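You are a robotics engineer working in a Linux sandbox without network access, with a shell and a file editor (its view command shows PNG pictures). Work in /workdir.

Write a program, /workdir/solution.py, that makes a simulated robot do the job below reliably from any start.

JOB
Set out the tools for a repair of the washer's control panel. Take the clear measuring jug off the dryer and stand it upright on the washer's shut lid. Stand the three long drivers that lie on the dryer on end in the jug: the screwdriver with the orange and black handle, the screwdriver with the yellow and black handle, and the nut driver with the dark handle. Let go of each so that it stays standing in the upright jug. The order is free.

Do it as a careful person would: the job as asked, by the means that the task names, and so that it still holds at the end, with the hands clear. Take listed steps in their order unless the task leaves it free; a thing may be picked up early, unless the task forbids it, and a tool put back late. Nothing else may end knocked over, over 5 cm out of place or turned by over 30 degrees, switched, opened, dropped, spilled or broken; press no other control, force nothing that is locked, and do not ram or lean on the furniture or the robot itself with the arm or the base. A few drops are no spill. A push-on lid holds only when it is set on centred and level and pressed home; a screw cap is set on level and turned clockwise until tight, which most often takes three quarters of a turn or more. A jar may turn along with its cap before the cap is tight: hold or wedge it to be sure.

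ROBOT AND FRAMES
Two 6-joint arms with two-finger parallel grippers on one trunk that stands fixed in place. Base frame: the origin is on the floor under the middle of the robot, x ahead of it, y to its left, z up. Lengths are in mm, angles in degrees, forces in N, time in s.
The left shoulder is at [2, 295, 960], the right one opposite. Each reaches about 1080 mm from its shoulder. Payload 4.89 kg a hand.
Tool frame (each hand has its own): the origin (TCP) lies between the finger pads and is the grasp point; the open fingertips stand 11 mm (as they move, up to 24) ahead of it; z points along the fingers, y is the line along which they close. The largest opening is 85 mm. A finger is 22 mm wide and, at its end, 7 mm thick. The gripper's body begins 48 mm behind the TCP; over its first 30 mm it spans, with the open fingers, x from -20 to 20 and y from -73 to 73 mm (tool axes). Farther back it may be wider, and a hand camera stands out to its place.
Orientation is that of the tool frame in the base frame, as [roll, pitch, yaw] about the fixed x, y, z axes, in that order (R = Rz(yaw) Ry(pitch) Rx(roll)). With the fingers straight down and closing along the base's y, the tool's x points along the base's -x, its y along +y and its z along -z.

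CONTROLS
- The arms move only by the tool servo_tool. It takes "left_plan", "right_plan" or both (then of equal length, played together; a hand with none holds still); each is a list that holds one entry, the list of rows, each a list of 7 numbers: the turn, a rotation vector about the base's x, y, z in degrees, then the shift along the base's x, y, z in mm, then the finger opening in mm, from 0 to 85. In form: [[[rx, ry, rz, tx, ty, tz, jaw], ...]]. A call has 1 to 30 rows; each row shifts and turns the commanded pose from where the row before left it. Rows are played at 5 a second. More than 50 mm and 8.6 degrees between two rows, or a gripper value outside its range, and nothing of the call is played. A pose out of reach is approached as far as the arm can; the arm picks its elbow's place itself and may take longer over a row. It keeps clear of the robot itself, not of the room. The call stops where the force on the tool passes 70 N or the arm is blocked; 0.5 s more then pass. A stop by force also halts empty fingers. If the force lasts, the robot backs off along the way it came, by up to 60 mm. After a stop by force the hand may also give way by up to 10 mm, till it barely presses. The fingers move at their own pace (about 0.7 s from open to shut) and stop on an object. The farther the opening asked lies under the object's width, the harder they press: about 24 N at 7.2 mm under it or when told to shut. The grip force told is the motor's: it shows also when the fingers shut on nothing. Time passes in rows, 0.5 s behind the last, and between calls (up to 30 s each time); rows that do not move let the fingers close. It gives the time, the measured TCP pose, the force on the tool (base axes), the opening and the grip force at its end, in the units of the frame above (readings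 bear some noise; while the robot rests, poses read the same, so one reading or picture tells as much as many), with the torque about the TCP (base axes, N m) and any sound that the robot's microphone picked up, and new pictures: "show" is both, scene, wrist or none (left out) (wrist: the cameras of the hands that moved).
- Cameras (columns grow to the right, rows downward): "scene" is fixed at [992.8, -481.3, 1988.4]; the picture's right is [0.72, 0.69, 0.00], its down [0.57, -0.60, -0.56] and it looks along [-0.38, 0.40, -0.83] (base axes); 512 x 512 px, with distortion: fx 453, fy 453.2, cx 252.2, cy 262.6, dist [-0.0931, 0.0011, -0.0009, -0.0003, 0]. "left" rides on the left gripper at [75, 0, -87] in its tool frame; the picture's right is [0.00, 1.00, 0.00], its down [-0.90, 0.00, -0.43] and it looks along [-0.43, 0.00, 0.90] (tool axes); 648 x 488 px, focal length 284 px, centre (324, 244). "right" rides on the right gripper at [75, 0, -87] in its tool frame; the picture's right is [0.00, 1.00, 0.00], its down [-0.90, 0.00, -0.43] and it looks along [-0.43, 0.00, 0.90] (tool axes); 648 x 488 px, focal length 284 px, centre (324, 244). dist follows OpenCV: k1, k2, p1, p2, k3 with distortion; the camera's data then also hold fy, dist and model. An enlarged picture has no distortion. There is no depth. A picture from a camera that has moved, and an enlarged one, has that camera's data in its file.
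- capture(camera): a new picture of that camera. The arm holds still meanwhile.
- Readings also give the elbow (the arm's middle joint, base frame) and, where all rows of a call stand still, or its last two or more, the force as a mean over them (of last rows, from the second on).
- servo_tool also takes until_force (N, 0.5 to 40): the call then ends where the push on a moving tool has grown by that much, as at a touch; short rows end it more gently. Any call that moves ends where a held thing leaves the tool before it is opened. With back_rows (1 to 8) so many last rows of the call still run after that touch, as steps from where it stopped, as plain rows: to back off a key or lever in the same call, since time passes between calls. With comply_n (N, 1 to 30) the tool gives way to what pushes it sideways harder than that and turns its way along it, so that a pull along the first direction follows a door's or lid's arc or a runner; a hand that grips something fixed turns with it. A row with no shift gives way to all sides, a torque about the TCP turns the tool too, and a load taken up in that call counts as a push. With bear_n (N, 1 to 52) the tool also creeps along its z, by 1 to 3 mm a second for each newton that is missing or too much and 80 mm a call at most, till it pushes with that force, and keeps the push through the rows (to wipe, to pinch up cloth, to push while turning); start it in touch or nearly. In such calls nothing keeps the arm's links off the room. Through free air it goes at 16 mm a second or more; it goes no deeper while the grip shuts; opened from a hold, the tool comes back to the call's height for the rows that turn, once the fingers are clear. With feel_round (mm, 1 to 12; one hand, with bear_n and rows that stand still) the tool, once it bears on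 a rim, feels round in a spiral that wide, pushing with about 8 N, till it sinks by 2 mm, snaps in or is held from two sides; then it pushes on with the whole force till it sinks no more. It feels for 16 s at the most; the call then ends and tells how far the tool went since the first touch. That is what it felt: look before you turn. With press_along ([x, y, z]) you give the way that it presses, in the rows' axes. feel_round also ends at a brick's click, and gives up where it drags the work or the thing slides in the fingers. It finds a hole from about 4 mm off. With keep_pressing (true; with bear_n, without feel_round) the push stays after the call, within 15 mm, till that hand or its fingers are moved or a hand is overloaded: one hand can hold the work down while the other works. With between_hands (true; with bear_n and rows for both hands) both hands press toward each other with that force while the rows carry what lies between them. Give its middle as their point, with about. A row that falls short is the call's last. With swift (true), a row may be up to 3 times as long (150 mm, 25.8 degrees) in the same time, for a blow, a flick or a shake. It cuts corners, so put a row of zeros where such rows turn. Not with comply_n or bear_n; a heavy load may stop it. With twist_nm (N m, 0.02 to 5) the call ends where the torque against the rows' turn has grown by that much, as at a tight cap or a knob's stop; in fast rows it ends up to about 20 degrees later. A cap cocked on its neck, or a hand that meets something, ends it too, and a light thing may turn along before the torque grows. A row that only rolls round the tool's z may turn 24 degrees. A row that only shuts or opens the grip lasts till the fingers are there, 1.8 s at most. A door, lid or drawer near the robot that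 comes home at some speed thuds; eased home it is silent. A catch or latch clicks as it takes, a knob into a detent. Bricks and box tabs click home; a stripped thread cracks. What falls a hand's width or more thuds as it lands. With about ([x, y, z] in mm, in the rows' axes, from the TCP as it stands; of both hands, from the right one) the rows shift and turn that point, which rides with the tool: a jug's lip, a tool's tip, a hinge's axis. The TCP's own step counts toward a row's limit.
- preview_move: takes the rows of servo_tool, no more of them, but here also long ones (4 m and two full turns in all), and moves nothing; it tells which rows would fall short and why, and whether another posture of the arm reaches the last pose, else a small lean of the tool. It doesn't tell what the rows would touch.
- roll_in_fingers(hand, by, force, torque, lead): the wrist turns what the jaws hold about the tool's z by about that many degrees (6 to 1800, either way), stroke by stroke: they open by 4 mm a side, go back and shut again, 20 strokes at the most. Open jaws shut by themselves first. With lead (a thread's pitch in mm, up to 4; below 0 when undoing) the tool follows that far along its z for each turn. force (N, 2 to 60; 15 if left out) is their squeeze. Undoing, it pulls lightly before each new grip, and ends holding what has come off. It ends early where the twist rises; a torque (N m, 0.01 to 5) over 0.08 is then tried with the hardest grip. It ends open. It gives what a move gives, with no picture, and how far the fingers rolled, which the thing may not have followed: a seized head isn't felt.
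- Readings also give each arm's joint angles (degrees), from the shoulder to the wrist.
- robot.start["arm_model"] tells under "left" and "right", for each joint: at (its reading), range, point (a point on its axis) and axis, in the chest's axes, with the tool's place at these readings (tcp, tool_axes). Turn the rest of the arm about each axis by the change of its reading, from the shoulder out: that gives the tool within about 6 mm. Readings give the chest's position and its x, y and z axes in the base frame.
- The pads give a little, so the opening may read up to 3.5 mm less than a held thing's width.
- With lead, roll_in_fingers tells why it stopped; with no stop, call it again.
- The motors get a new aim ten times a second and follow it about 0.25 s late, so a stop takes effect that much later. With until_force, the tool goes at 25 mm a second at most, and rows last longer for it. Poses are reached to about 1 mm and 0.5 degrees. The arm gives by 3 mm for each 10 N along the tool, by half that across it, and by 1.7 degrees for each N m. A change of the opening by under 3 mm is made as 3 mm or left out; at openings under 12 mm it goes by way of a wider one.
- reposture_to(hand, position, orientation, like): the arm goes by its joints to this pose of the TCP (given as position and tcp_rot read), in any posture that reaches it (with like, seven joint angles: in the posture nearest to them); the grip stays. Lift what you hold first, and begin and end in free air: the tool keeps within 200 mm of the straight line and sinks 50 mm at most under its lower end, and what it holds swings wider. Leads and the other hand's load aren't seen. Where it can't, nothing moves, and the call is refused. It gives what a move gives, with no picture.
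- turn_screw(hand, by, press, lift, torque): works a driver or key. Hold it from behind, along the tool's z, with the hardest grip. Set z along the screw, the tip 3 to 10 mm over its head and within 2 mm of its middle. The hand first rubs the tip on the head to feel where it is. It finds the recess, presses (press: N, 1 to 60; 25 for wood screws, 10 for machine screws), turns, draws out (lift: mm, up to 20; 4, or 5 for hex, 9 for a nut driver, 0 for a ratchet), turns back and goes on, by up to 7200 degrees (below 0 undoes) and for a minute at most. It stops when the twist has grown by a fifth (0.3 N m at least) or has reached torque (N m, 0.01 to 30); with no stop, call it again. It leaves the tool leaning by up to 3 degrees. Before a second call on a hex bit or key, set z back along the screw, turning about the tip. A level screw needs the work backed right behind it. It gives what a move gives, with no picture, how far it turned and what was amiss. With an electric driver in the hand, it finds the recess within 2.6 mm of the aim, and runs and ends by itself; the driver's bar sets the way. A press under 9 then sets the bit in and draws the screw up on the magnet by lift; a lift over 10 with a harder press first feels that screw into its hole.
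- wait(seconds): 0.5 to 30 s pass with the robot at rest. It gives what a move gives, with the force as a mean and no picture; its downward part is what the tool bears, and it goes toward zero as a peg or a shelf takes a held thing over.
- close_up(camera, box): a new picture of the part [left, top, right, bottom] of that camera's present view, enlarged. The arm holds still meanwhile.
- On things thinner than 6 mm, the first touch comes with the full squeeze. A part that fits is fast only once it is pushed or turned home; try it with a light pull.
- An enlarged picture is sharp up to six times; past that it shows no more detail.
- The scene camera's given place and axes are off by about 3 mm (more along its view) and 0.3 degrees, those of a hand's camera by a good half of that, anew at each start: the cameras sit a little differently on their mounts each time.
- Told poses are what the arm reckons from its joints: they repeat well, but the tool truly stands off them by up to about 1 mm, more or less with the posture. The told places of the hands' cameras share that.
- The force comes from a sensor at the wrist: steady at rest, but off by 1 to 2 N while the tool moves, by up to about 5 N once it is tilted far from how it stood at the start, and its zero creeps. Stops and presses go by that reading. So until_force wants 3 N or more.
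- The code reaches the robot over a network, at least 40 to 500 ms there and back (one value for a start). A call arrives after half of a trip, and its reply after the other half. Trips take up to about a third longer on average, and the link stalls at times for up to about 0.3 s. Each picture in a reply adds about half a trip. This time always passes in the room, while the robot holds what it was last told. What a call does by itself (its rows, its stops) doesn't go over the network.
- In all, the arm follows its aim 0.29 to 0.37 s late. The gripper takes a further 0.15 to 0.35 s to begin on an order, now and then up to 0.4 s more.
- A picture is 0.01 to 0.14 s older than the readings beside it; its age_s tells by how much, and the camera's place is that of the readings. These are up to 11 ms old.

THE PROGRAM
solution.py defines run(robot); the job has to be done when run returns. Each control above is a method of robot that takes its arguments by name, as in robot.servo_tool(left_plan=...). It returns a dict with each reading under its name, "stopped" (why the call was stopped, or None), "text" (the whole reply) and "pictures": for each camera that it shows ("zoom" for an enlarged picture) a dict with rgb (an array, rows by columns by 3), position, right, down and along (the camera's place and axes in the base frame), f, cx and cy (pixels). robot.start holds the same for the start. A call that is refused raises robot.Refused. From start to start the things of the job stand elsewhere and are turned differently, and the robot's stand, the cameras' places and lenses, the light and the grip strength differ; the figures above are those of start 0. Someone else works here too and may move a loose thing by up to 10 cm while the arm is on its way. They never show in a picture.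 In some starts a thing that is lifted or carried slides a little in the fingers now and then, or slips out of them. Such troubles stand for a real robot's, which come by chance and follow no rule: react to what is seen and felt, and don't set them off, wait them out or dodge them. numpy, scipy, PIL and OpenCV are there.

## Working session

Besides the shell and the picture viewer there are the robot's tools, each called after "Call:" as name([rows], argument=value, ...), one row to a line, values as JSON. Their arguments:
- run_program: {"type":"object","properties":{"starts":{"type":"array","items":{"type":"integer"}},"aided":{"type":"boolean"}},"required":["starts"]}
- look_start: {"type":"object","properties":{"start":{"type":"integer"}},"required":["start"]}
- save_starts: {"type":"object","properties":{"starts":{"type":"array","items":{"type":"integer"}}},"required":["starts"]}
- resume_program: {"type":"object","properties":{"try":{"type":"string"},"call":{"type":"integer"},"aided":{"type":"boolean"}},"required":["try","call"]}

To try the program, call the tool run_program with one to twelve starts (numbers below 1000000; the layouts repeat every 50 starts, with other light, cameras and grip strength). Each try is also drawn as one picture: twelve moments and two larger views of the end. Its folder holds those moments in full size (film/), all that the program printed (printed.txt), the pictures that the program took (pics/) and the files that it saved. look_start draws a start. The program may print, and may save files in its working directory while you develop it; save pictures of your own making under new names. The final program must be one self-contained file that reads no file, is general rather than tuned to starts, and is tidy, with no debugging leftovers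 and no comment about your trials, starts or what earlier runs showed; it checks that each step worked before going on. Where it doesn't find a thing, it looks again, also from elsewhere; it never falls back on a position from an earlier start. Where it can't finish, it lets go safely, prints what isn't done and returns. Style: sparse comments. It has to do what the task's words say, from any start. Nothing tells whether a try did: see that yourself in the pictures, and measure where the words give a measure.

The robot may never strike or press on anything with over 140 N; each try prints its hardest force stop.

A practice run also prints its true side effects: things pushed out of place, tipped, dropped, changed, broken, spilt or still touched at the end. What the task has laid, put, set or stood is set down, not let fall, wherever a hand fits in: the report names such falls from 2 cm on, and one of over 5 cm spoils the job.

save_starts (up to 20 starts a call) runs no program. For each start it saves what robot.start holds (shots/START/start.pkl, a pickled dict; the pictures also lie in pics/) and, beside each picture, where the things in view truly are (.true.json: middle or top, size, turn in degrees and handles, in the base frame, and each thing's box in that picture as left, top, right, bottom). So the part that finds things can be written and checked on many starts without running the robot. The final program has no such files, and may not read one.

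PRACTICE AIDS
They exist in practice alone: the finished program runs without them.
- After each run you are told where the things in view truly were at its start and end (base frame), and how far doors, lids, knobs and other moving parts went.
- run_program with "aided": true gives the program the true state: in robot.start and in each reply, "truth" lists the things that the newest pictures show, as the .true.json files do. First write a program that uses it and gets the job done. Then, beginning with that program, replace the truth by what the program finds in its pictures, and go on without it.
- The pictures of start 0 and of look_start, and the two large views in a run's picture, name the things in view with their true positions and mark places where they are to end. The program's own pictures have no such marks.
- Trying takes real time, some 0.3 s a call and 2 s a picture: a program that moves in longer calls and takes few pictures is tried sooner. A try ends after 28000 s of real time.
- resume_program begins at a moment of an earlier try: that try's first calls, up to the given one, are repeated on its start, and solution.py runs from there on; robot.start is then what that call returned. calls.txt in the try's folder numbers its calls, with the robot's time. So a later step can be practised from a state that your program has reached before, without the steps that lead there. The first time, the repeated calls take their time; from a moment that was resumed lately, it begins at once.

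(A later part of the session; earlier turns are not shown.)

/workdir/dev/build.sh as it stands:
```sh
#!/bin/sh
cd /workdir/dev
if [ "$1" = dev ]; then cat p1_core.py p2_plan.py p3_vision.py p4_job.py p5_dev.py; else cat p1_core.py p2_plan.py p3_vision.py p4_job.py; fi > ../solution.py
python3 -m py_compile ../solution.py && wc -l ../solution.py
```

```bash
cd /workdir/dev && cat p3_vision.py p5_dev.py summ.py ed.py
```

```text
# ---------------------------------------------------------------- seeing

def ramp(values, low, high):
    return np.clip((values - low) / (high - low), 0, 1)


class View:
    """A hand's picture with its camera; what the arms cover in it counts as unseen."""

    def __init__(self, picture, arms):
        self.rgb = np.asarray(picture["rgb"], np.float32)
        self.eye = np.array(picture["position"], float)
        self.axes = np.array([picture[k] for k in ("right", "down", "along")], float).T
        self.focal = np.array([picture["f"], picture.get("fy", picture["f"])], float)
        self.centre = np.array([picture["cx"], picture["cy"]], float) - 0.5
        self.dist = np.array(picture.get("dist", np.zeros(5)), float)
        self.size = self.rgb.shape[1::-1]
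        centres = np.concatenate([arm.centres for arm in arms]) - self.eye
        reach = (centres ** 2).sum(1) - np.concatenate([arm.radii for arm in arms]) ** 2
        ahead = (centres @ self.axes[:, 2] > 0) & (reach > 0)
        covered = (self.rays(4) @ centres[ahead].T > np.sqrt(reach[ahead])).any(-1)
        self.free = cv2.resize(cv2.erode(np.float32(~covered), np.ones((3, 3))), self.size)
        self.maps = {}

    def rays(self, step):
        u, v = np.meshgrid(*[np.arange(step / 2 - 0.5, n, step) for n in self.size])
        bent = (np.stack([u, v], -1) - self.centre) / self.focal
        true = cv2.undistortPoints(bent.reshape(-1, 1, 2), np.eye(3), self.dist).reshape(bent.shape)
        return unit(np.dstack([true, np.ones(u.shape)]) @ self.axes.T)

    def project(self, points):
        d = np.float32(points - self.eye) @ np.float32(self.axes)
        depth = np.maximum(d[..., 2], 1e-3)
        x, y = np.clip(d[..., 0] / depth, -1.7, 1.7), np.clip(d[..., 1] / depth, -1.4, 1.4)
        if self.dist.any():
            k1, k2, p1, p2, k3 = np.float32(self.dist)
            r = np.minimum(x * x + y * y, 2.6)
            gain = 1 + r * (k1 + r * (k2 + r * k3))
            x, y = x * gain + 2 * p1 * x * y + p2 * (r + 2 * x * x), y * gain + p1 * (r + 2 * y * y) + 2 * p2 * x * y
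        return np.stack([x, y], -1) * np.float32(self.focal) + np.float32(self.centre)

    def read(self, image, pixels):
        rows = pixels.reshape(len(pixels), -1, 2)
        return cv2.remap(image, rows, None, cv2.INTER_LINEAR).reshape(pixels.shape[:-1] + image.shape[2:])

    def shows(self, points):
        return self.read(self.free, self.project(np.reshape(points, (1, -1, 3))))[0] > 0.5

    def paints(self, machines):
        """Maps of orange, of yellow, of black and of log light, measured against the white tops."""
        if "paints" not in self.maps:
            tops = machines.spots(20)
            tops = tops[self.shows(tops)]
            white = np.median(self.read(self.rgb, self.project(tops[None]))[0], 0) if len(tops) > 30 else \
                np.full(3, np.percentile(self.rgb, 85))
            r, g, b = np.moveaxis((self.rgb + 1) / np.float32(white + 1), -1, 0)
            light = np.maximum(np.maximum(r, g), b)
            strength, hue = (r - b) / light, (g - b) / (np.abs(r - b) + 0.01)
            vivid = ramp(strength, 0.18, 0.5) * ramp(r, 0.35, 0.6)
            self.maps["paints"] = np.dstack([vivid * ramp(np.abs(hue - 0.32), 0.22, 0.1), vivid * ramp(np.abs(hue - 0.74), 0.24, 0.12),
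                                             ramp(light, 0.66, 0.38) * ramp(np.abs(strength), 0.55, 0.3), np.log(light + 0.05)])
        return self.maps["paints"]

    def edges(self, curves, blur):
        """Per piece of the curves: the steps of light and of green from left to right, of light along it, and its length."""
        if blur not in self.maps:
            light = np.log(self.rgb + 12)
            planes = [cv2.GaussianBlur(p, (0, 0), b) for p, b in ((light.mean(2), blur), (light @ np.float32([-0.6, 1, -0.4]), blur + 0.6))]
            slopes = [cv2.Sobel(p, -1, dx, 1 - dx) * b * 0.31 for p, b in zip(planes, (blur, blur + 0.6)) for dx in (1, 0)]
            self.maps[blur] = np.dstack(slopes) * self.free[..., None]
        pixels = self.project(curves)
        step = pixels[..., 1:, :] - pixels[..., :-1, :]
        length = np.hypot(step[..., 0], step[..., 1]) + 1e-6
        g = self.read(self.maps[blur], (pixels[..., 1:, :] + pixels[..., :-1, :]) / 2)
        tx, ty = step[..., 0] / length, step[..., 1] / length
        return g[..., 1] * tx - g[..., 0] * ty, g[..., 3] * tx - g[..., 2] * ty, g[..., 0] * tx + g[..., 1] * ty, length


def climb(score, start, spread, rounds=12, count=110):
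    """Climbs a score of many parameter rows at once; returns the best row and its score."""
    random = np.random.default_rng(0)
    best, shape = np.array(start, float), np.diag(np.array(spread, float))
    for _ in range(rounds):
        rows = np.vstack([best, best + random.standard_normal((count, len(best))) @ shape.T])
        values = score(rows)
        order = np.argsort(-values)[:count // 9]
        steps, best = rows[order] - best, rows[order[0]]
        shape = np.linalg.cholesky(0.55 * steps.T @ steps / len(order) + 0.25 * shape @ shape.T)
    return best, float(values.max())


def peaks(score, rows, apart, count):
    """The best rows that differ from each other by more than `apart` in some parameter."""
    values = np.concatenate([score(part) for part in np.array_split(rows, len(rows) // 1500 + 1)])
    found = []
    while len(found) < count and values.max() > -np.inf:
        found.append(rows[values.argmax()])
        values[(np.abs(rows - found[-1]) <= apart).all(1)] = -np.inf
    return found


def grid(*ranges):
    return np.stack(np.meshgrid(*[np.arange(*r, dtype=float) for r in ranges]), -1).reshape(-1, len(ranges))


def find_machines(views):
    """Fits the edges of the two white tops and of the lid; returns the machines and how well they fit."""
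    def edge(x0, y0, x1, y1, z=DRYER_Z - 3):
        return np.linspace([x0, y0, z], [x1, y1, z], 21)[1:-1]
    curves = [edge(LID[0], LID[2], LID[0], -110, LID_Z), edge(LID[0], 110, LID[0], LID[3], LID_Z),
              edge(DRYER[0] + 5, DRYER[2], DRYER[0] + 5, DRYER[3])]
    for x0, x1, y0, y1 in (DRYER, WASHER):
        curves += [edge(x1, y0, x0, y0), edge(x0, y1, x1, y1), edge(x1, y1, x1, y0), edge(x1 + 9, y0, x1 + 9, y1)]
    curves, size = np.array(curves), np.array([0.25, 0.25, 0.4] + [0.4, 0.4, 0.12, 0.12] * 2)[:, None]

    def score(rows, blur):
        total = 0.0
        for view in views:
            step, _, along, _ = view.edges(curves + np.c_[rows, 0 * rows[:, 0]][:, None, None], blur)
            total += (np.tanh(step / size) - 0.5 * np.tanh(np.abs(along) / size)).mean((1, 2))
        return total
    seeds = peaks(lambda rows: score(rows, 2.5), grid((540, 900, 7), (100, 760, 7)), 25, 5)
    best, fit = max((climb(lambda rows: score(rows, 1.5), s, (5, 5), 6, 45) for s in seeds), key=lambda o: o[1])
    return Machines(np.r_[best, LID_Z]), fit


def jug_outline(eye, feet):
    """For jugs at these feet: the outline with the inside on its left, the near rim and the far foot."""
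    d = eye - feet
    wall = JUG_FOOT + (JUG_RIM - JUG_FOOT) * d[:, 2] / JUG_H
    half = np.degrees(np.arccos(np.minimum(wall / np.hypot(d[:, 0], d[:, 1]), 0.999)))[:, None]
    near = np.degrees(np.arctan2(d[:, 1], d[:, 0]))[:, None]
    t, one = np.linspace(0, 1, 17), np.ones(17)

    def curve(angle, z):
        radius = JUG_FOOT + (JUG_RIM - JUG_FOOT) * z / JUG_H
        return feet[:, None] + radius[:, None] * heading(near + angle) + z[:, None] * UP
    front, back = half * (2 * t - 1), half + (360 - 2 * half) * t
    return np.stack([curve(front, 1.5 * one), curve(half * one, 8 + (JUG_H - 14) * t), curve(-half * one, JUG_H - 6 - (JUG_H - 14) * t),
                     curve(back, (JUG_H - 1) * one), curve(front, (JUG_H - 1) * one), curve(back, 3 * one)], 1)


def handle_outline(eye, feet, yaws):
    """Both edges of the jug's handle, each with the inside on its left."""
    spine = np.r_[[[63, 133], [70, 133], [79, 133], [87, 131], [93, 125]], np.linspace([95, 117], [92, 29], 8)]
    out, side = heading(yaws)[:, None], heading(yaws + 90)[:, None]
    points = feet[:, None] + spine[:, :1] * out + spine[:, 1:] * UP
    normal = unit(np.cross(points - eye, np.gradient(points, axis=1)))
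    offset = normal * (4.9 + 6.6 * np.abs((normal * side).sum(-1, keepdims=True)))
    return np.stack([points + offset, (points - offset)[:, ::-1]], 1)


def glass_edges(view, curves, blur):
    """How much each piece looks like the edge of tinted clear plastic, and like any faint edge; and its length."""
    light, green, along, length = view.edges(curves, blur)
    faint = np.tanh(np.abs(light) / 0.07) - 0.8 * np.tanh(np.abs(along) / 0.07)
    return 0.5 * faint + 0.3 * np.tanh(light / 0.07) - 0.7 * np.tanh(green / 0.008), faint, length


def find_jug(views, machines, near=None, reach=130.0):
    """The upright jug that fits the views best, on either machine or near a point; and how well it and its handle fit."""
    def feet(rows):
        points = np.c_[rows[:, :2], 0 * rows[:, 0]]
        return points + np.outer(np.maximum(machines.top(points), DRYER_Z), UP)

    def body(rows, blur=1.0):
        total = 0.0
        for view in views:
            tinted, faint, length = glass_edges(view, jug_outline(view.eye, feet(rows)), blur)
            value = np.concatenate([tinted[:, :4], 0.5 * faint[:, 4:]], 1)
            total += (value * length).sum((1, 2)) / (length[:, :4].sum((1, 2)) + 40)
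        return total / len(views)

    def handle(rows, blur=1.0):
        total = 0.0
        for view in views:
            tinted, _, length = glass_edges(view, handle_outline(view.eye, feet(rows), rows[:, 2]), blur)
            one, other = tinted[:, 0], tinted[:, 1, ::-1]
            total += ((np.minimum(one, other) + 0.15 * (one + other)) * length[:, 0]).sum(1) / (length[:, 0].sum(1) + 15)
        return total / len(views)

    rows = machines.lid[:2] + grid((WASHER[0] + 20, DRYER[1] - 40, 7), (DRYER[2] + 20, WASHER[3] - 20, 7))
    if near is not None:
        rows = near[:2] + grid((-reach, reach + 1, 4), (-reach, reach + 1, 4))
    rows = rows[np.any([v.shows(feet(rows) + 60 * UP) for v in views], 0)]
    if not len(rows):
        return None, 0.0, 0.0
    seeds = peaks(lambda r: body(r, 2.2), rows, 14, 6)
    spot, fit = max((climb(body, s, (4, 4), 6, 45) for s in seeds), key=lambda o: o[1])
    turns = np.c_[np.tile(spot, (180, 1)), np.arange(0, 360, 2.0)]
    seeds = peaks(handle, turns, 12, 3)
    best, _ = max((climb(lambda r: body(r) + 0.4 * handle(r), s, (1, 1, 2.5), 6, 45) for s in seeds), key=lambda o: o[1])
    return Jug(feet(best[None])[0], wrap(best[2])), fit, handle(best[None])[0]


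def driver_fit(view, machines, kind, butts, axes):
    """How well drivers at these places match a view: the handle's outline, its colour bands, the shaft and the tip."""
    size, length = HANDLE[kind], LENGTH[kind]
    paint, paints = ("orange", "yellow", "dark").index(kind), view.paints(machines)
    butts, axes = np.float32(butts)[:, None], np.float32(axes)[:, None]

    def station(mm):
        points = butts + np.float32(mm)[:, None] * axes
        ray = unit(points - np.float32(view.eye))
        across = unit(np.cross(axes, ray))
        return points, np.cross(ray, across), across

    def look(points):
        pixels = view.project(points)
        return view.read(paints, pixels), view.read(view.free, pixels)

    share = np.array([0.21, 0.3, 0.39, 0.48, 0.57, 0.66, 0.73, 0.86, 0.92])
    radius = np.interp(share, (0.15, 0.5, 0.62, 0.72, 0.79, 0.86, 0.93), (16.2, 16, 15, 13.2, 11.8, 12.6, 13))
    rim = [(10, 10, 6, a, paint) for a in (110, 140, 180, -140, -110)] + [(size - 7, 7, 6, a, paint) for a in (-60, -25, 25, 60)]
    rim += [(s * size, r, 0, a, paint if s > 0.8 else 2) for s, r in zip(share, radius) for a in (-90, 90)]
    mm, ball, disc, angle, channel = np.array(rim).T
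    points, along, across = station(mm)
    out = np.cos(np.radians(angle))[:, None] * along + np.sin(np.radians(angle))[:, None] * across
    points = points + ball[:, None] * out + disc[:, None] * unit(out - (out * axes).sum(-1, keepdims=True) * axes + 1e-6)
    seen, free = look(points[:, :, None] + out[:, :, None] * np.array([-4.5, -1.4, 1.4, 4.0])[:, None])
    step = 0.5 * np.tanh(np.abs(seen[..., 2, 3] - seen[..., 1, 3]) / 0.25) + 0.5 * np.tanh(np.abs(seen[..., 3, 3] - seen[..., 0, 3]) / 0.4)
    step *= 0.45 + 0.55 * ramp(seen[..., 3, 3], -1.1, -0.7)
    black = (seen[..., :2, 2].mean(-1) * (0.25 + step) - 0.3 - seen[..., 0, :2].sum(-1)) * free.min(-1)
    outline = np.where(channel == 2, black, 1.4 * seen[..., :2, paint].mean(-1) - seen[..., 2:, paint].mean(-1) - 0.3)
    weight = np.where((mm < 0.2 * size) | (mm > 0.8 * size), 1.6, 1.0)
    total = (outline * weight).sum(1) / weight.sum()

    if paint < 2:
        points, along, across = station([0.15 * size + d for d in (-5, -1.6, 1.6, 5)] + [0.79 * size - d for d in (-5, -1.6, 1.6, 5)])
        front = np.cross(axes, across)
        sides = 0.7 * front[:, :, None] + 0.7 * across[:, :, None] * np.array([-1, 1])[:, None]
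        seen, _ = look(points[:, :, None] + np.repeat([16, 12], 4)[:, None, None] * sides)
        total = 0.75 * total + 0.25 * ((seen[..., paint] - seen[..., 2]).mean(-1) * np.tile([1, 1, -1, -1], 2)).mean(1)

    mm = np.r_[np.linspace(size + 8, length - 14, 9), length - 7, length - 2, length + 3, length + 8]
    radius = np.where(mm > length - 20, 6.5, 3.8) if paint == 2 else np.full(len(mm), 3.0)
    points, _, across = station(mm)
    offsets = np.c_[np.outer(radius, [-0.6, 0, 0.6]), -radius - 2.6, radius + 2.6]
    seen, free = look(points[:, :, None] + offsets[..., None] * across[:, :, None])
    core, beside = seen[..., :3, 3], seen[..., 3:, 3]
    ridge = np.maximum(beside.min(-1) - core.min(-1), core.max(-1) - beside.max(-1))
    ridge = np.tanh(np.maximum(ridge, 0) / 0.25) * free.min(-1) * (0.35 + 0.65 * ramp(beside.min(-1), -1.1, -0.7))
    return 0.65 * total + 0.35 * ridge @ np.r_[np.ones(11), -1, -1] / 11


def resting(kind, machines, rows):
    """Butts and axes of lying drivers, from the handle's x, y, the yaw, and what is added to the height and the slope."""
    middle, along = np.c_[rows[:, :2], 0 * rows[:, 0]], heading(rows[:, 2])
    mm = np.array([-20, 0, 20, 60, 90, 120, LENGTH[kind] - 52])
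    tops = machines.top(middle[:, None] + mm[:, None] * along[:, None])
    middle[:, 2] = np.maximum(tops[:, :3].max(1), DRYER_Z) + 15 + rows[:, 3]
    slope = np.maximum(((tops[:, 3:] + (7 if kind == "dark" else 4) - middle[:, 2:]) / mm[3:]).max(1), -0.06)
    axes = unit(along + np.outer(slope + rows[:, 4], UP))
    return middle - 50 * axes, axes


def borne(machines, butts, axes):
    """From 0 to 1: whether something lies under the driver on both sides of its centre of mass."""
    points = butts[:, None] + np.array([10, 35, 60, 80, 55, 80, 130, 190])[:, None] * axes[:, None]
    inside = np.maximum(machines.inside(points, DRYER), machines.inside(points, WASHER))
    return ramp(np.minimum(inside[:, :4].max(1), inside[:, 4:].max(1)), -16, -4)


def find_lying(views, machines, kind, near=None, reach=130.0):
    """Places where this driver may lie on the machines, best first, with how well each fits."""
    def score(rows):
        rows = np.c_[rows, np.zeros((len(rows), 5 - rows.shape[1]))]
        butts, axes = resting(kind, machines, rows)
        fits = [driver_fit(v, machines, kind, butts, axes) for v in views]
        unusual = 0.1 * np.tanh((rows[:, 3:] / [9, 0.12]) ** 2).sum(1) + 0.4 * (1 - borne(machines, butts, axes))
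        return 0.5 * (np.max(fits, 0) + np.mean(fits, 0)) - unusual

    spots = machines.spots(7, 45) + 15 * UP
    if near is not None:
        spots = spots[np.hypot(*(spots - near)[:, :2].T) < reach]
    likely = np.zeros(len(spots))
    for view in views if len(spots) else []:
        pixels = view.project(spots[:, None, None] + np.array([6, 40])[:, None, None] * heading(np.arange(0, 360, 22.5)))
        seen = view.read(view.paints(machines), pixels)
        black = (seen[:, 0, :, 2] * view.read(view.free, pixels[:, 0])).mean(1)
        around = 1 - seen[:, 1, :, 2].mean(1) if kind == "dark" else seen[:, 1, :, list(LENGTH).index(kind)].max(1)
        likely = np.maximum(likely, black * (0.15 + around))
    likely *= ramp(np.maximum(machines.inside(spots, DRYER), machines.inside(spots, WASHER)), -60, 0)
    spots = spots[np.argsort(-likely)[:min(160, (likely > 0.15).sum())]]
    if not len(spots):
        return []
    rows = np.c_[np.repeat(spots[:, :2], 30, 0), np.tile(np.arange(0, 360, 12.0), len(spots))]
    fits = [climb(score, s, (5, 5, 5), 7, 63) for s in peaks(score, rows, (20, 20, 40), 6)]
    found = []
    for row, fit in sorted(fits, key=lambda o: -o[1])[:3]:
        row = np.r_[row, 0, 0]
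        raised, better = climb(score, row, (3, 3, 1.2, 2, 0.03))
        propped = better > fit + 0.05 and (raised[3] > 6 or abs(raised[4]) > 0.13)
        butts, axes = resting(kind, machines, (raised if propped else row)[None])
        found.append((Driver(kind, butts[0], axes[0]), better))
    return sorted(found, key=lambda o: -o[1])


def find_held(views, machines, held, pose):
    """The held driver in the tool frame, after it may have slid or swung between the pads; and how well it fits."""
    pinch = -held.butt @ held.axis
    ways = np.array([held.axis, unit(np.cross(held.axis, [0, 1, 0])), [0, 1, 0]])

    def drivers(rows):
        axes = unit(held.axis + np.radians(rows[:, 3:]) @ ways[1:])
        return held.at(pinch) + rows[:, :3] @ ways - pinch * axes, axes

    def score(rows):
        butts, axes = drivers(rows)
        fits = [driver_fit(v, machines, held.kind, pose.place(butts), axes @ pose.R.T) for v in views]
        return np.mean(fits, 0) - 0.02 * np.log1p((rows / [8, 3, 1.5, 5, 1.5]) ** 2).sum(1)

    seeds = peaks(score, grid((-12, 25, 3), (-6, 7, 3), (0, 1), (-30, 31, 1.5), (0, 1)), (4, 4, 1, 4, 1), 3)
    best, fit = max((climb(score, s, (2, 2, 0.7, 1.2, 0.7)) for s in seeds), key=lambda o: o[1])
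    return Driver(held.kind, *[a[0] for a in drivers(best[None])]), fit


def find_standing(views, machines, kind, jug, last=None):
    """This driver standing in the jug, from where it meets the floor and the rim; and how well it fits."""
    def drivers(rows):
        tips = jug.foot + np.c_[rows[:, :2], JUG_FLOOR + np.abs(rows[:, 4])]
        axes = unit(tips - jug.foot - np.c_[rows[:, 2:4], np.full(len(rows), JUG_H)])
        return tips - LENGTH[kind] * axes, axes

    def score(rows):
        butts, axes = drivers(rows)
        fits = [driver_fit(v, machines, kind, butts, axes) for v in views]
        outside = np.maximum(np.hypot(*rows[:, :2].T) - JUG_FOOT + 4, 0) + np.maximum(np.hypot(*rows[:, 2:4].T) - JUG_RIM + 12, 0)
        moved = 0 if last is None else np.log1p((((butts + LENGTH[kind] * axes - last.tip) / 10) ** 2).sum(1)) + \
            np.log1p((((butts - last.butt) / 20) ** 2).sum(1))
        return 0.5 * (np.max(fits, 0) + np.mean(fits, 0)) - 0.02 * outside - 0.004 * np.abs(rows[:, 4]) - 0.02 * moved

    rows = grid((-40, 41, 10), (-40, 41, 10), (0, 360, 6), (34, 47, 9), (0, 1))
    rows[:, 2:4] = rows[:, 3:4] * heading(rows[:, 2])[:, :2]
    seeds = peaks(score, rows[np.hypot(*rows[:, :2].T) < 45], (15, 15, 8, 8, 1), 4)
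    if last is not None:
        seeds.append(np.r_[(last.tip - jug.foot)[:2], (last.at(LENGTH[kind] - 148) - jug.foot)[:2], 0])
    best, fit = max((climb(score, s, (5, 5, 2.5, 2.5, 2)) for s in seeds), key=lambda o: o[1])
    return Driver(kind, *[a[0] for a in drivers(best[None])]), fit


def find_clutter(view, machines, drivers):
    """Coloured things on the dryer that are none of the drivers."""
    x, y = np.meshgrid(np.arange(DRYER[0] + 6, DRYER[1] - 6, 3), np.arange(DRYER[2] + 6, DRYER[3] - 6, 3))
    points = np.dstack([x + machines.lid[0], y + machines.lid[1], np.full(x.shape, DRYER_Z + 15)])
    coloured = view.read(view.paints(machines), view.project(points))[..., :2].sum(-1) > 0.35
    for driver in drivers:
        coloured &= driver.distance(points) > 5
    labels, count = ndimage.label(ndimage.binary_opening(coloured, np.ones((4, 4))))
    found = []
    for blob in (points[labels == n] for n in range(1, count + 1)):
        middle, sides, angle = cv2.minAreaRect(np.float32(blob[:, :2]))
        if len(blob) > 150 and min(sides) > 25:
            middle, half = np.r_[middle, blob[0, 2]], heading(angle + 90.0 * (sides[1] > sides[0])) * (np.ptp(sides) / 2 + 3)
            found.append(Clutter(middle - half, middle + half, min(sides) / 2 + 4))
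    return found


# ---- development logging
import json, traceback, time
KIND = {'cross screwdriver': 'orange', 'flat screwdriver': 'yellow', 'nut driver': 'dark'}
def note_(*a):
    with open('notes.txt', 'a') as f: print(*a, file=f)
def short_(o):
    if isinstance(o, Driver): return f'<{o.kind} mid {np.round(o.middle)} tip {np.round(o.tip)} yaw {o.yaw:.0f}>'
    if isinstance(o, Jug): return f'<jug {np.round(o.foot)} {o.yaw:.0f}>'
    if isinstance(o, Machines): return f'<lid {np.round(o.lid)}>'
    if isinstance(o, Pose): return f'<pose {np.round(o.p)}>'
    if isinstance(o, Arm): return o.side
    if isinstance(o, (float, np.floating)): return f'{o:.2f}'
    if isinstance(o, (list, tuple)): return '[' + ', '.join(short_(x) for x in o) + ']' if len(o) < 5 else f'[{len(o)} ..{short_(o[-1])}]'
    if isinstance(o, dict): return '{' + ', '.join(f'{k}: {short_(v)}' for k, v in o.items()) + '}'
    if isinstance(o, View): return f'view{o.n}'
    return str(o)[:90]
_run = run
def run(robot):
    np.set_printoptions(suppress=True, precision=1)
    LOG, depth, J = [], [0], []
    def traced(name, f, method, show_args=True):
        def g(*a, **k):
            if method and not J: J.append(a[0])
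            t = J[0].readings['t'] if J else 0
            args = short_(list(a[method:])[:4]) if show_args else ''
            if method: note_('  ' * depth[0] + f'{t:.0f} {name}{args}')
            depth[0] += 1; c = time.process_time()
            try: r = f(*a, **k)
            finally: depth[0] -= 1
            if not method or r is not None: note_('  ' * depth[0] + f'  {name}{"" if method else args} -> {short_(r)}' + (f' ({time.process_time() - c:.1f}s)' if not method else ''))
            return r
        return g
    for n in 'survey search move_jug stand shift insert pick set_down let_go put_back retrace check inspect_jug'.split():
        setattr(Job, n, traced(n, getattr(Job, n), 1))
    for n in 'find_machines find_jug find_held find_standing plan_jug plan_shift plan_carry'.split():
        globals()[n] = traced(n, globals()[n], 0, False)
    _see = Job.see_drivers
    def see(self, view, kinds, near=None):
        r = _see(self, view, kinds, near); note_('  ' * depth[0] + 'see_drivers', view.n, short_(r)); return r
    Job.see_drivers = see
    _play = Arm.play
    def play(self, path, jaw=None, **o):
        st = _play(self, path, jaw, **o)
        extra = [l for l in self.readings['text'].split('\n') if 'sound' in l.lower() or 'heard' in l.lower()]
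        if st or o or extra: note_('  ' * depth[0] + f'play {self.side} {len(path)} {o} left {np.round(path[-1].p - self.pose.p, 1)} w {self.width} F {self.readings[self.side + "_force"]} {st and st[:60]} {extra}')
        return st
    Arm.play = play
    _grip = Arm.grip
    def grip(self, jaw, rows=3):
        _grip(self, jaw, rows); note_('  ' * depth[0] + f'grip {jaw} -> {self.width}')
    Arm.grip = grip
    def look(self, arm):
        r = robot.capture(camera=arm.side); p = r['pictures'][arm.side]; rd = self.readings
        v = View(p, [self.left.body, self.right.body]); v.n = len(LOG)
        tag = traceback.extract_stack()[-2].name
        LOG.append(dict(tag=tag, cam=arm.side, key=arm.side, position=list(p['position']), cx=p['cx'], truth=r.get('truth'), lid=self.machines and list(self.machines.lid),
                        **{s: [rd[s + '_position'], rd[s + '_tcp_rot'], rd[s + '_grip_width']] for s in ('left', 'right')}))
        tr = ' '.join(f"{KIND.get(t['name'], t['name'][-3:])}:{[int(x) for x in (t['handles'][0] if t['name'] in KIND else t['centre'])]}/{t['yaw']:.0f}/{t['tilt']}" for t in r.get('truth') or [] if 'moves' not in t)
        note_('  ' * depth[0] + f'view{v.n} {arm.side} {tag} {tr}')
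        return v
    Job.look = look
    try: _run(robot)
    finally: json.dump(LOG, open('log.json', 'w'))
import sys,re,glob,numpy as np
def vec(s): return np.array([float(x) for x in s.split()])
def lean(m):
    a=vec(m.group(2))-vec(m.group(3)); return f"{m.group(1)[0]}{np.degrees(np.arctan2(np.hypot(a[0],a[1]),a[2])):.0f}/{np.degrees(np.arctan2(a[1],a[0])):.0f}"
D=r'<(\w+) mid \[([^\]]*)\] tip \[([^\]]*)\]'
for run in sys.argv[1:]:
    L=open(run+'/notes.txt').read().split('\n'); out=[]; plan=None; jf=[]; inins=False
    for l in L:
        s=l.strip()
        if 'plan_carry -> [' in s: plan=re.search(D,s)
        if 'find_jug' in s: jf.append(float(s.split(', ')[-2]))
        if re.match(r'\d+ insert',s): h0=vec(re.search(D,s).group(3))
        if 'find_held' in s: m=re.search(D,s); out.append(f"h{np.linalg.norm(vec(m.group(3))-h0):.0f}({s.split(', ')[-1][:4]})")
        if "'until_force': 3.5" in s: out.append(f"[{lean(plan)} short {np.linalg.norm(vec(re.search(r'left .([^]]*)',s).group(1)))-20:.0f}]")
        if ("'until_force': 6" in s or "'until_force': 8" in s) and 'stopped' in s: out.append('GUARD'+s[s.index('{')+15:s.index(' w ')])
        if "'until_force': 4" in s: out.append(f"set{-vec(re.search(r'left .([^]]*)',s).group(1))[2]-8:.0f}")
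        if 'left the tool' in s: out.append('SLIP')
        if 'find_standing' in s: m=re.search(D,s); out.append(f"{lean(m)}({s.split(', ')[-1][1:4]})")
        if re.match(r'\d+ (check|retrace|put_back)',s): out.append(s.split()[1].split('[')[0].upper())
        if '-> None' in s: out.append(s.split()[0]+':NONE')
    print(run.split('/')[-1],f'jugfit {min(jf):.2f}',' '.join(out))
def sub(path, old, new):
    s=open(path).read(); assert s.count(old)==1,(path,old,s.count(old)); open(path,'w').write(s.replace(old,new))
def between(path, start, end, new):
    s=open(path).read(); i=s.index(start); j=s.index(end,i) if end else len(s); open(path,'w').write(s[:i]+new+s[j:])
```

```bash
cd /workdir/dev && ./build.sh dev && ls ../runs | tail -20
```

```text
1535 ../solution.py
005_start4
005_start5
006_start4
007_start3
007_start4
008_start10
008_start11
008_start12
008_start13
008_start14
008_start15
008_start16
008_start17
008_start6
008_start7
008_start8
008_start9
009_start13
009_start17
009_start6
```

Call:
run_program(starts=[68,69,70,71,72,73,74,75,76,77,78,79], aided=true)

```text
start 68: the program ran to its end; ended at 291 s after 124 calls; force stops 0; side effects: none; picture: runs/010_start68/film.png
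truly, at the start (base frame, mm): measuring jug middle [937.0, -271.0, 1044.0], turned -117.0 degrees; washer lid middle [733.0, 399.0, 985.0], turned to -0.0 degrees (shut 0.0, open 104.0); cross screwdriver middle [757.0, -174.0, 987.0], turned -93.0 degrees; flat screwdriver middle [660.0, -95.0, 987.0], turned -90.0 degrees; nut driver middle [548.0, -113.0, 987.0], turned 74.0 degrees
truly, at the end (base frame, mm): measuring jug middle [639.0, 213.0, 1064.0], turned -130.0 degrees; washer lid middle [733.0, 399.0, 985.0], turned to -0.0 degrees (shut 0.0, open 104.0); cross screwdriver middle [646.0, 228.0, 1086.0], turned -80.0 degrees; flat screwdriver middle [660.0, 202.0, 1093.0], turned 91.0 degrees; nut driver middle [677.0, 233.0, 1104.0], turned 154.0 degrees
truly, parts that move: washer lid turns from 0 (shut) to 104 (open) degrees: -0 at the start, -0 to -0 on the way, -0 at the end; dryer timer dial turns from 0 (shut) to 180 (open) degrees: -0 at the start, -0 to -0 on the way, -0 at the end; dryer wrinkle care dial turns from 0 (shut) to 60 (open) degrees: 0 at the start, 0 to 0 on the way, 0 at the end; dryer heat dial turns from 0 (shut) to 120 (open) degrees: 0 at the start, 0 to 0 on the way, 0 at the end; dryer start button slides from 0 (shut) to 5 (open) mm: -0 at the start, -0 to -0 on the way, -0 at the end; washer start button slides from 0 (shut) to 5 (open) mm: -0 at the start, -0 to -0 on the way, -0 at the end; washer cycle dial turns from 0 (shut) to 250 (open) degrees: 0 at the start, 0 to 0 on the way, 0 at the end; dryer drum turns from 0 (shut) to 360 (open) degrees: 0 at the start, 0 to 0 on the way, 0 at the end
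The jug stands on the washer's lid with the three drivers standing in it.

start 69: the program ran to its end; ended at 279 s after 133 calls; force stops 0; side effects: none; picture: runs/010_start69/film.png
truly, at the start (base frame, mm): measuring jug middle [876.0, -174.0, 1044.0], turned -57.0 degrees; washer lid middle [683.0, 549.0, 985.0], turned to -0.0 degrees (shut 0.0, open 104.0); cross screwdriver middle [690.0, -65.0, 987.0], turned -90.0 degrees; flat screwdriver middle [513.0, 47.0, 987.0], turned -101.0 degrees; nut driver middle [538.0, -313.0, 987.0], turned 152.0 degrees
truly, at the end (base frame, mm): measuring jug middle [616.0, 383.0, 1064.0], turned 52.0 degrees; washer lid middle [683.0, 549.0, 985.0], turned to -0.0 degrees (shut 0.0, open 104.0); cross screwdriver middle [627.0, 359.0, 1092.0], turned 135.0 degrees; flat screwdriver middle [582.0, 370.0, 1097.0], turned -26.0 degrees; nut driver middle [597.0, 340.0, 1098.0], turned 29.0 degrees
truly, parts that move: washer lid turns from 0 (shut) to 104 (open) degrees: -0 at the start, -0 to -0 on the way, -0 at the end; dryer timer dial turns from 0 (shut) to 180 (open) degrees: -0 at the start, -0 to -0 on the way, -0 at the end; dryer wrinkle care dial turns from 0 (shut) to 60 (open) degrees: 0 at the start, 0 to 0 on the way, 0 at the end; dryer heat dial turns from 0 (shut) to 120 (open) degrees: 0 at the start, 0 to 0 on the way, 0 at the end; dryer start button slides from 0 (shut) to 5 (open) mm: -0 at the start, -0 to -0 on the way, -0 at the end; washer start button slides from 0 (shut) to 5 (open) mm: -0 at the start, -0 to -0 on the way, -0 at the end; washer cycle dial turns from 0 (shut) to 250 (open) degrees: 0 at the start, 0 to 0 on the way, 0 at the end; dryer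 drum turns from 0 (shut) to 360 (open) degrees: 0 at the start, 0 to 0 on the way, 0 at the end
The jug stands on the washer's lid with the three drivers standing in it.

start 70: the program ran to its end; ended at 240 s after 100 calls; force stops 0; side effects: none; picture: runs/010_start70/film.png
truly, at the start (base frame, mm): measuring jug middle [844.0, -393.0, 1044.0], turned -86.0 degrees; washer lid middle [683.0, 299.0, 985.0], turned to -0.0 degrees (shut 0.0, open 104.0); cross screwdriver middle [779.0, -117.0, 987.0], turned -3.0 degrees; flat screwdriver middle [517.0, -249.0, 987.0], turned -119.0 degrees; nut driver middle [635.0, -653.0, 987.0], turned -109.0 degrees
truly, at the end (base frame, mm): measuring jug middle [653.0, 219.0, 1064.0], turned -96.0 degrees; washer lid middle [683.0, 299.0, 985.0], turned to -0.0 degrees (shut 0.0, open 104.0); cross screwdriver middle [637.0, 247.0, 1093.0], turned -64.0 degrees; flat screwdriver middle [677.0, 234.0, 1097.0], turned 160.0 degrees; nut driver middle [650.0, 205.0, 1101.0], turned 48.0 degrees
truly, parts that move: washer lid turns from 0 (shut) to 104 (open) degrees: -0 at the start, -0 to -0 on the way, -0 at the end; dryer timer dial turns from 0 (shut) to 180 (open) degrees: -0 at the start, -0 to -0 on the way, -0 at the end; dryer wrinkle care dial turns from 0 (shut) to 60 (open) degrees: 0 at the start, 0 to 0 on the way, 0 at the end; dryer start button slides from 0 (shut) to 5 (open) mm: -0 at the start, -0 to -0 on the way, -0 at the end; dryer heat dial turns from 0 (shut) to 120 (open) degrees: 0 at the start, 0 to 0 on the way, 0 at the end; washer cycle dial turns from 0 (shut) to 250 (open) degrees: 0 at the start, 0 to 0 on the way, 0 at the end; washer start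 button slides from 0 (shut) to 5 (open) mm: -0 at the start, -0 to -0 on the way, -0 at the end; washer temperature dial turns from 0 (shut) to 120 (open) degrees: 0 at the start, 0 to 0 on the way, 0 at the end
The jug stands on the washer's lid with the three drivers standing in it.

start 71: the program ran to its end; ended at 232 s after 108 calls; force stops 0; side effects: none; picture: runs/010_start71/film.png
truly, at the start (base frame, mm): measuring jug middle [836.0, -395.0, 1044.0], turned -13.0 degrees; washer lid middle [683.0, 299.0, 985.0], turned to -0.0 degrees (shut 0.0, open 104.0); cross screwdriver middle [862.0, -191.0, 987.0], turned 33.0 degrees; flat screwdriver middle [571.0, -324.0, 987.0], turned 117.0 degrees; nut driver middle [555.0, -570.0, 987.0], turned -7.0 degrees
truly, at the end (base frame, mm): measuring jug middle [662.0, 237.0, 1064.0], turned 14.0 degrees; washer lid middle [683.0, 299.0, 985.0], turned to -0.0 degrees (shut 0.0, open 104.0); cross screwdriver middle [640.0, 234.0, 1086.0], turned -67.0 degrees; flat screwdriver middle [671.0, 229.0, 1098.0], turned 158.0 degrees; nut driver middle [655.0, 203.0, 1100.0], turned 54.0 degrees
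truly, parts that move: washer lid turns from 0 (shut) to 104 (open) degrees: -0 at the start, -0 to -0 on the way, -0 at the end; dryer timer dial turns from 0 (shut) to 180 (open) degrees: -0 at the start, -0 to -0 on the way, -0 at the end; dryer wrinkle care dial turns from 0 (shut) to 60 (open) degrees: 0 at the start, 0 to 0 on the way, 0 at the end; dryer start button slides from 0 (shut) to 5 (open) mm: -0 at the start, -0 to -0 on the way, -0 at the end; dryer heat dial turns from 0 (shut) to 120 (open) degrees: 0 at the start, 0 to 0 on the way, 0 at the end; washer start button slides from 0 (shut) to 5 (open) mm: -0 at the start, -0 to -0 on the way, -0 at the end; washer cycle dial turns from 0 (shut) to 250 (open) degrees: 0 at the start, 0 to 0 on the way, 0 at the end; washer temperature dial turns from 0 (shut) to 120 (open) degrees: 0 at the start, 0 to 0 on the way, 0 at the end
orange screwdriver: it is not where it was
The jug stands on the washer's lid with the three drivers standing in it.

start 72: the program ran to its end; ended at 235 s after 102 calls; force stops 0; side effects: none; picture: runs/010_start72/film.png
truly, at the start (base frame, mm): measuring jug middle [869.0, -122.0, 1044.0], turned 69.0 degrees; washer lid middle [683.0, 349.0, 985.0], turned to -0.0 degrees (shut 0.0, open 104.0); cross screwdriver middle [864.0, -307.0, 987.0], turned 16.0 degrees; flat screwdriver middle [668.0, -431.0, 987.0], turned -2.0 degrees; nut driver middle [538.0, -192.0, 987.0], turned 28.0 degrees
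truly, at the end (base frame, mm): measuring jug middle [651.0, 259.0, 1064.0], turned 67.0 degrees; washer lid middle [683.0, 349.0, 985.0], turned to -0.0 degrees (shut 0.0, open 104.0); cross screwdriver middle [637.0, 244.0, 1085.0], turned -54.0 degrees; flat screwdriver middle [668.0, 240.0, 1096.0], turned 153.0 degrees; nut driver middle [646.0, 217.0, 1097.0], turned 63.0 degrees
truly, parts that move: washer lid turns from 0 (shut) to 104 (open) degrees: -0 at the start, -0 to -0 on the way, -0 at the end; dryer heat dial turns from 0 (shut) to 120 (open) degrees: 0 at the start, 0 to 0 on the way, 0 at the end; dryer wrinkle care dial turns from 0 (shut) to 60 (open) degrees: 0 at the start, 0 to 0 on the way, 0 at the end; washer start button slides from 0 (shut) to 5 (open) mm: -0 at the start, -0 to -0 on the way, -0 at the end; dryer timer dial turns from 0 (shut) to 180 (open) degrees: -0 at the start, -0 to -0 on the way, -0 at the end; washer cycle dial turns from 0 (shut) to 250 (open) degrees: 0 at the start, 0 to 0 on the way, 0 at the end; washer temperature dial turns from 0 (shut) to 120 (open) degrees: 0 at the start, 0 to 0 on the way, 0 at the end; dryer start button slides from 0 (shut) to 5 (open) mm: -0 at the start, -0 to -0 on the way, -0 at the end
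The jug stands on the washer's lid with the three drivers standing in it.

start 73: the program ran to its end; ended at 266 s after 119 calls; force stops 0; side effects: none; picture: runs/010_start73/film.png
truly, at the start (base frame, mm): measuring jug middle [896.0, -261.0, 1044.0], turned -178.0 degrees; washer lid middle [683.0, 349.0, 985.0], turned to -0.0 degrees (shut 0.0, open 104.0); cross screwdriver middle [718.0, -118.0, 987.0], turned -79.0 degrees; flat screwdriver middle [599.0, -267.0, 987.0], turned -174.0 degrees; nut driver middle [563.0, -459.0, 987.0], turned -85.0 degrees
truly, at the end (base frame, mm): measuring jug middle [641.0, 243.0, 1064.0], turned -121.0 degrees; washer lid middle [683.0, 349.0, 985.0], turned to -0.0 degrees (shut 0.0, open 104.0); cross screwdriver middle [635.0, 270.0, 1093.0], turned -80.0 degrees; flat screwdriver middle [670.0, 240.0, 1099.0], turned 150.0 degrees; nut driver middle [625.0, 229.0, 1104.0], turned -1.0 degrees
truly, parts that move: washer lid turns from 0 (shut) to 104 (open) degrees: -0 at the start, -0 to -0 on the way, -0 at the end; dryer heat dial turns from 0 (shut) to 120 (open) degrees: 0 at the start, 0 to 0 on the way, 0 at the end; dryer wrinkle care dial turns from 0 (shut) to 60 (open) degrees: 0 at the start, 0 to 0 on the way, 0 at the end; dryer timer dial turns from 0 (shut) to 180 (open) degrees: -0 at the start, -0 to -0 on the way, -0 at the end; washer start button slides from 0 (shut) to 5 (open) mm: -0 at the start, -0 to -0 on the way, -0 at the end; dryer start button slides from 0 (shut) to 5 (open) mm: -0 at the start, -0 to -0 on the way, -0 at the end; washer cycle dial turns from 0 (shut) to 250 (open) degrees: 0 at the start, 0 to 0 on the way, 0 at the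 end; washer temperature dial turns from 0 (shut) to 120 (open) degrees: 0 at the start, 0 to 0 on the way, 0 at the end
yellow screwdriver: it slipped out of the fingers
The jug stands on the washer's lid with the three drivers standing in it.

start 74: the program ran to its end; ended at 355 s after 146 calls; force stops 0; side effects: none; picture: runs/010_start74/film.png
truly, at the start (base frame, mm): measuring jug middle [871.0, -421.0, 1044.0], turned 84.0 degrees; washer lid middle [683.0, 349.0, 985.0], turned to -0.0 degrees (shut 0.0, open 104.0); cross screwdriver middle [867.0, -178.0, 987.0], turned -151.0 degrees; flat screwdriver middle [659.0, -407.0, 987.0], turned 158.0 degrees; nut driver middle [571.0, -638.0, 987.0], turned -53.0 degrees
truly, at the end (base frame, mm): measuring jug middle [649.0, 261.0, 1064.0], turned 60.0 degrees; washer lid middle [683.0, 349.0, 985.0], turned to -0.0 degrees (shut 0.0, open 104.0); cross screwdriver middle [622.0, 261.0, 1093.0], turned -64.0 degrees; flat screwdriver middle [665.0, 246.0, 1098.0], turned 161.0 degrees; nut driver middle [627.0, 217.0, 1101.0], turned 37.0 degrees
truly, parts that move: washer lid turns from 0 (shut) to 104 (open) degrees: -0 at the start, -0 to -0 on the way, -0 at the end; dryer timer dial turns from 0 (shut) to 180 (open) degrees: -0 at the start, -0 to -0 on the way, -0 at the end; dryer start button slides from 0 (shut) to 5 (open) mm: -0 at the start, -0 to -0 on the way, -0 at the end; dryer wrinkle care dial turns from 0 (shut) to 60 (open) degrees: 0 at the start, 0 to 0 on the way, 0 at the end; dryer heat dial turns from 0 (shut) to 120 (open) degrees: 0 at the start, 0 to 0 on the way, 0 at the end; washer start button slides from 0 (shut) to 5 (open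) mm: -0 at the start, -0 to -0 on the way, -0 at the end; washer cycle dial turns from 0 (shut) to 250 (open) degrees: 0 at the start, 0 to 0 on the way, 0 at the end; washer temperature dial turns from 0 (shut) to 120 (open) degrees: 0 at the start, 0 to 0 on the way, 0 at the end
measuring jug: it is not where it was
The jug stands on the washer's lid with the three drivers standing in it.

start 75: the program ran to its end; ended at 264 s after 119 calls; force stops 0; side effects: none; picture: runs/010_start75/film.png
truly, at the start (base frame, mm): measuring jug middle [867.0, -150.0, 1044.0], turned -65.0 degrees; washer lid middle [683.0, 349.0, 985.0], turned to -0.0 degrees (shut 0.0, open 104.0); cross screwdriver middle [807.0, -340.0, 987.0], turned -19.0 degrees; flat screwdriver middle [712.0, -148.0, 987.0], turned -106.0 degrees; nut driver middle [552.0, -191.0, 987.0], turned 93.0 degrees
truly, at the end (base frame, mm): measuring jug middle [655.0, 254.0, 1064.0], turned 20.0 degrees; washer lid middle [683.0, 349.0, 985.0], turned to -0.0 degrees (shut 0.0, open 104.0); cross screwdriver middle [623.0, 260.0, 1092.0], turned -62.0 degrees; flat screwdriver middle [665.0, 251.0, 1098.0], turned 163.0 degrees; nut driver middle [644.0, 220.0, 1101.0], turned 54.0 degrees
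truly, parts that move: washer lid turns from 0 (shut) to 104 (open) degrees: -0 at the start, -0 to -0 on the way, -0 at the end; dryer heat dial turns from 0 (shut) to 120 (open) degrees: 0 at the start, 0 to 0 on the way, 0 at the end; dryer wrinkle care dial turns from 0 (shut) to 60 (open) degrees: 0 at the start, 0 to 0 on the way, 0 at the end; washer start button slides from 0 (shut) to 5 (open) mm: -0 at the start, -0 to -0 on the way, -0 at the end; dryer timer dial turns from 0 (shut) to 180 (open) degrees: -0 at the start, -0 to -0 on the way, -0 at the end; dryer start button slides from 0 (shut) to 5 (open) mm: -0 at the start, -0 to -0 on the way, -0 at the end; washer cycle dial turns from 0 (shut) to 250 (open) degrees: 0 at the start, 0 to 0 on the way, 0 at the end; washer temperature dial turns from 0 (shut) to 120 (open) degrees: 0 at the start, 0 to 0 on the way, 0 at the end
measuring jug: it is not where it was
The jug stands on the washer's lid with the three drivers standing in it.

start 76: the program ran to its end; ended at 368 s after 147 calls; force stops 0; side effects: none; picture: runs/010_start76/film.png
truly, at the start (base frame, mm): measuring jug middle [939.0, -207.0, 1044.0], turned 82.0 degrees; washer lid middle [733.0, 299.0, 985.0], turned to -0.0 degrees (shut 0.0, open 104.0); cross screwdriver middle [646.0, -190.0, 987.0], turned -178.0 degrees; flat screwdriver middle [796.0, -580.0, 987.0], turned 2.0 degrees; nut driver middle [599.0, -477.0, 987.0], turned 106.0 degrees
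truly, at the end (base frame, mm): measuring jug middle [689.0, 206.0, 1064.0], turned 57.0 degrees; washer lid middle [733.0, 299.0, 985.0], turned to -0.0 degrees (shut 0.0, open 104.0); cross screwdriver middle [667.0, 212.0, 1094.0], turned -83.0 degrees; flat screwdriver middle [708.0, 188.0, 1094.0], turned 136.0 degrees; nut driver middle [670.0, 165.0, 1097.0], turned 34.0 degrees
truly, parts that move: washer lid turns from 0 (shut) to 104 (open) degrees: -0 at the start, -0 to -0 on the way, -0 at the end; dryer wrinkle care dial turns from 0 (shut) to 60 (open) degrees: 0 at the start, 0 to 0 on the way, 0 at the end; dryer heat dial turns from 0 (shut) to 120 (open) degrees: 0 at the start, 0 to 0 on the way, 0 at the end; dryer timer dial turns from 0 (shut) to 180 (open) degrees: -0 at the start, -0 to -0 on the way, -0 at the end; washer start button slides from 0 (shut) to 5 (open) mm: -0 at the start, -0 to -0 on the way, -0 at the end; dryer start button slides from 0 (shut) to 5 (open) mm: -0 at the start, -0 to -0 on the way, -0 at the end; washer cycle dial turns from 0 (shut) to 250 (open) degrees: -0 at the start, -0 to -0 on the way, -0 at the end; washer temperature dial turns from 0 (shut) to 120 (open) degrees: 0 at the start, 0 to 0 on the way, 0 at the end
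yellow screwdriver: it is not where it was
yellow screwdriver: it slipped out of the fingers
The jug stands on the washer's lid with the three drivers standing in it.

start 77: the program ran to its end; ended at 233 s after 110 calls; force stops 0; side effects: none; picture: runs/010_start77/film.png
truly, at the start (base frame, mm): measuring jug middle [870.0, -258.0, 1044.0], turned 136.0 degrees; washer lid middle [733.0, 349.0, 985.0], turned to -0.0 degrees (shut 0.0, open 104.0); cross screwdriver middle [696.0, -180.0, 987.0], turned -90.0 degrees; flat screwdriver middle [598.0, -271.0, 987.0], turned 84.0 degrees; nut driver middle [536.0, -310.0, 987.0], turned -90.0 degrees
truly, at the end (base frame, mm): measuring jug middle [652.0, 221.0, 1064.0], turned -155.0 degrees; washer lid middle [733.0, 349.0, 985.0], turned to -0.0 degrees (shut 0.0, open 104.0); cross screwdriver middle [661.0, 230.0, 1086.0], turned -79.0 degrees; flat screwdriver middle [689.0, 212.0, 1100.0], turned 168.0 degrees; nut driver middle [650.0, 193.0, 1104.0], turned 6.0 degrees
truly, parts that move: washer lid turns from 0 (shut) to 104 (open) degrees: -0 at the start, -0 to -0 on the way, -0 at the end; dryer wrinkle care dial turns from 0 (shut) to 60 (open) degrees: 0 at the start, 0 to 0 on the way, 0 at the end; dryer timer dial turns from 0 (shut) to 180 (open) degrees: -0 at the start, -0 to -0 on the way, -0 at the end; dryer heat dial turns from 0 (shut) to 120 (open) degrees: 0 at the start, 0 to 0 on the way, 0 at the end; dryer start button slides from 0 (shut) to 5 (open) mm: -0 at the start, -0 to -0 on the way, -0 at the end; washer start button slides from 0 (shut) to 5 (open) mm: -0 at the start, -0 to -0 on the way, -0 at the end; washer cycle dial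 turns from 0 (shut) to 250 (open) degrees: 0 at the start, 0 to 0 on the way, 0 at the end; dryer door turns from 0 (shut) to 115 (open) degrees: 0 at the start, 0 to 0 on the way, 0 at the end
nut driver: it does not show where it was
The jug stands on the washer's lid with the three drivers standing in it.

start 78: the program ran to its end; ended at 259 s after 114 calls; force stops 0; side effects: none; picture: runs/010_start78/film.png
truly, at the start (base frame, mm): measuring jug middle [861.0, -205.0, 1044.0], turned 93.0 degrees; washer lid middle [683.0, 349.0, 985.0], turned to -0.0 degrees (shut 0.0, open 104.0); cross screwdriver middle [569.0, -123.0, 987.0], turned -42.0 degrees; flat screwdriver middle [595.0, -341.0, 987.0], turned 118.0 degrees; nut driver middle [570.0, -571.0, 987.0], turned -25.0 degrees
truly, at the end (base frame, mm): measuring jug middle [632.0, 251.0, 1064.0], turned 173.0 degrees; washer lid middle [683.0, 349.0, 985.0], turned to -0.0 degrees (shut 0.0, open 104.0); cross screwdriver middle [624.0, 261.0, 1093.0], turned -68.0 degrees; flat screwdriver middle [674.0, 251.0, 1096.0], turned 162.0 degrees; nut driver middle [626.0, 220.0, 1104.0], turned 11.0 degrees
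truly, parts that move: washer lid turns from 0 (shut) to 104 (open) degrees: -0 at the start, -0 to -0 on the way, -0 at the end; dryer heat dial turns from 0 (shut) to 120 (open) degrees: 0 at the start, 0 to 0 on the way, 0 at the end; dryer wrinkle care dial turns from 0 (shut) to 60 (open) degrees: 0 at the start, 0 to 0 on the way, 0 at the end; dryer timer dial turns from 0 (shut) to 180 (open) degrees: -0 at the start, -0 to -0 on the way, -0 at the end; washer start button slides from 0 (shut) to 5 (open) mm: -0 at the start, -0 to -0 on the way, -0 at the end; dryer start button slides from 0 (shut) to 5 (open) mm: -0 at the start, -0 to -0 on the way, -0 at the end; washer cycle dial turns from 0 (shut) to 250 (open) degrees: 0 at the start, 0 to 0 on the way, 0 at the end; washer temperature dial turns from 0 (shut) to 120 (open) degrees: 0 at the start, 0 to 0 on the way, 0 at the end
The jug stands on the washer's lid with the three drivers standing in it.

start 79: the program ran to its end; ended at 250 s after 116 calls; force stops 0; side effects: none; picture: runs/010_start79/film.png
truly, at the start (base frame, mm): measuring jug middle [770.0, -191.0, 1044.0], turned -61.0 degrees; washer lid middle [683.0, 449.0, 985.0], turned to -0.0 degrees (shut 0.0, open 104.0); cross screwdriver middle [778.0, -29.0, 987.0], turned 177.0 degrees; flat screwdriver middle [607.0, -421.0, 987.0], turned -80.0 degrees; nut driver middle [515.0, -251.0, 987.0], turned -87.0 degrees
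truly, at the end (base frame, mm): measuring jug middle [602.0, 263.0, 1064.0], turned -98.0 degrees; washer lid middle [683.0, 449.0, 985.0], turned to -0.0 degrees (shut 0.0, open 104.0); cross screwdriver middle [583.0, 285.0, 1093.0], turned -61.0 degrees; flat screwdriver middle [627.0, 279.0, 1098.0], turned 164.0 degrees; nut driver middle [607.0, 253.0, 1099.0], turned 58.0 degrees
truly, parts that move: washer lid turns from 0 (shut) to 104 (open) degrees: -0 at the start, -0 to -0 on the way, -0 at the end; dryer timer dial turns from 0 (shut) to 180 (open) degrees: -0 at the start, -0 to -0 on the way, -0 at the end; dryer wrinkle care dial turns from 0 (shut) to 60 (open) degrees: 0 at the start, 0 to 0 on the way, 0 at the end; dryer heat dial turns from 0 (shut) to 120 (open) degrees: 0 at the start, 0 to 0 on the way, 0 at the end; dryer start button slides from 0 (shut) to 5 (open) mm: -0 at the start, -0 to -0 on the way, -0 at the end; washer start button slides from 0 (shut) to 5 (open) mm: -0 at the start, -0 to -0 on the way, -0 at the end; dryer drum turns from 0 (shut) to 360 (open) degrees: 0 at the start, 0 to 0 on the way, 0 at the end; washer cycle dial turns from 0 (shut) to 250 (open) degrees: -0 at the start, -0 to -0 on the way, -0 at the end
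The jug stands on the washer's lid with the three drivers standing in it.
```

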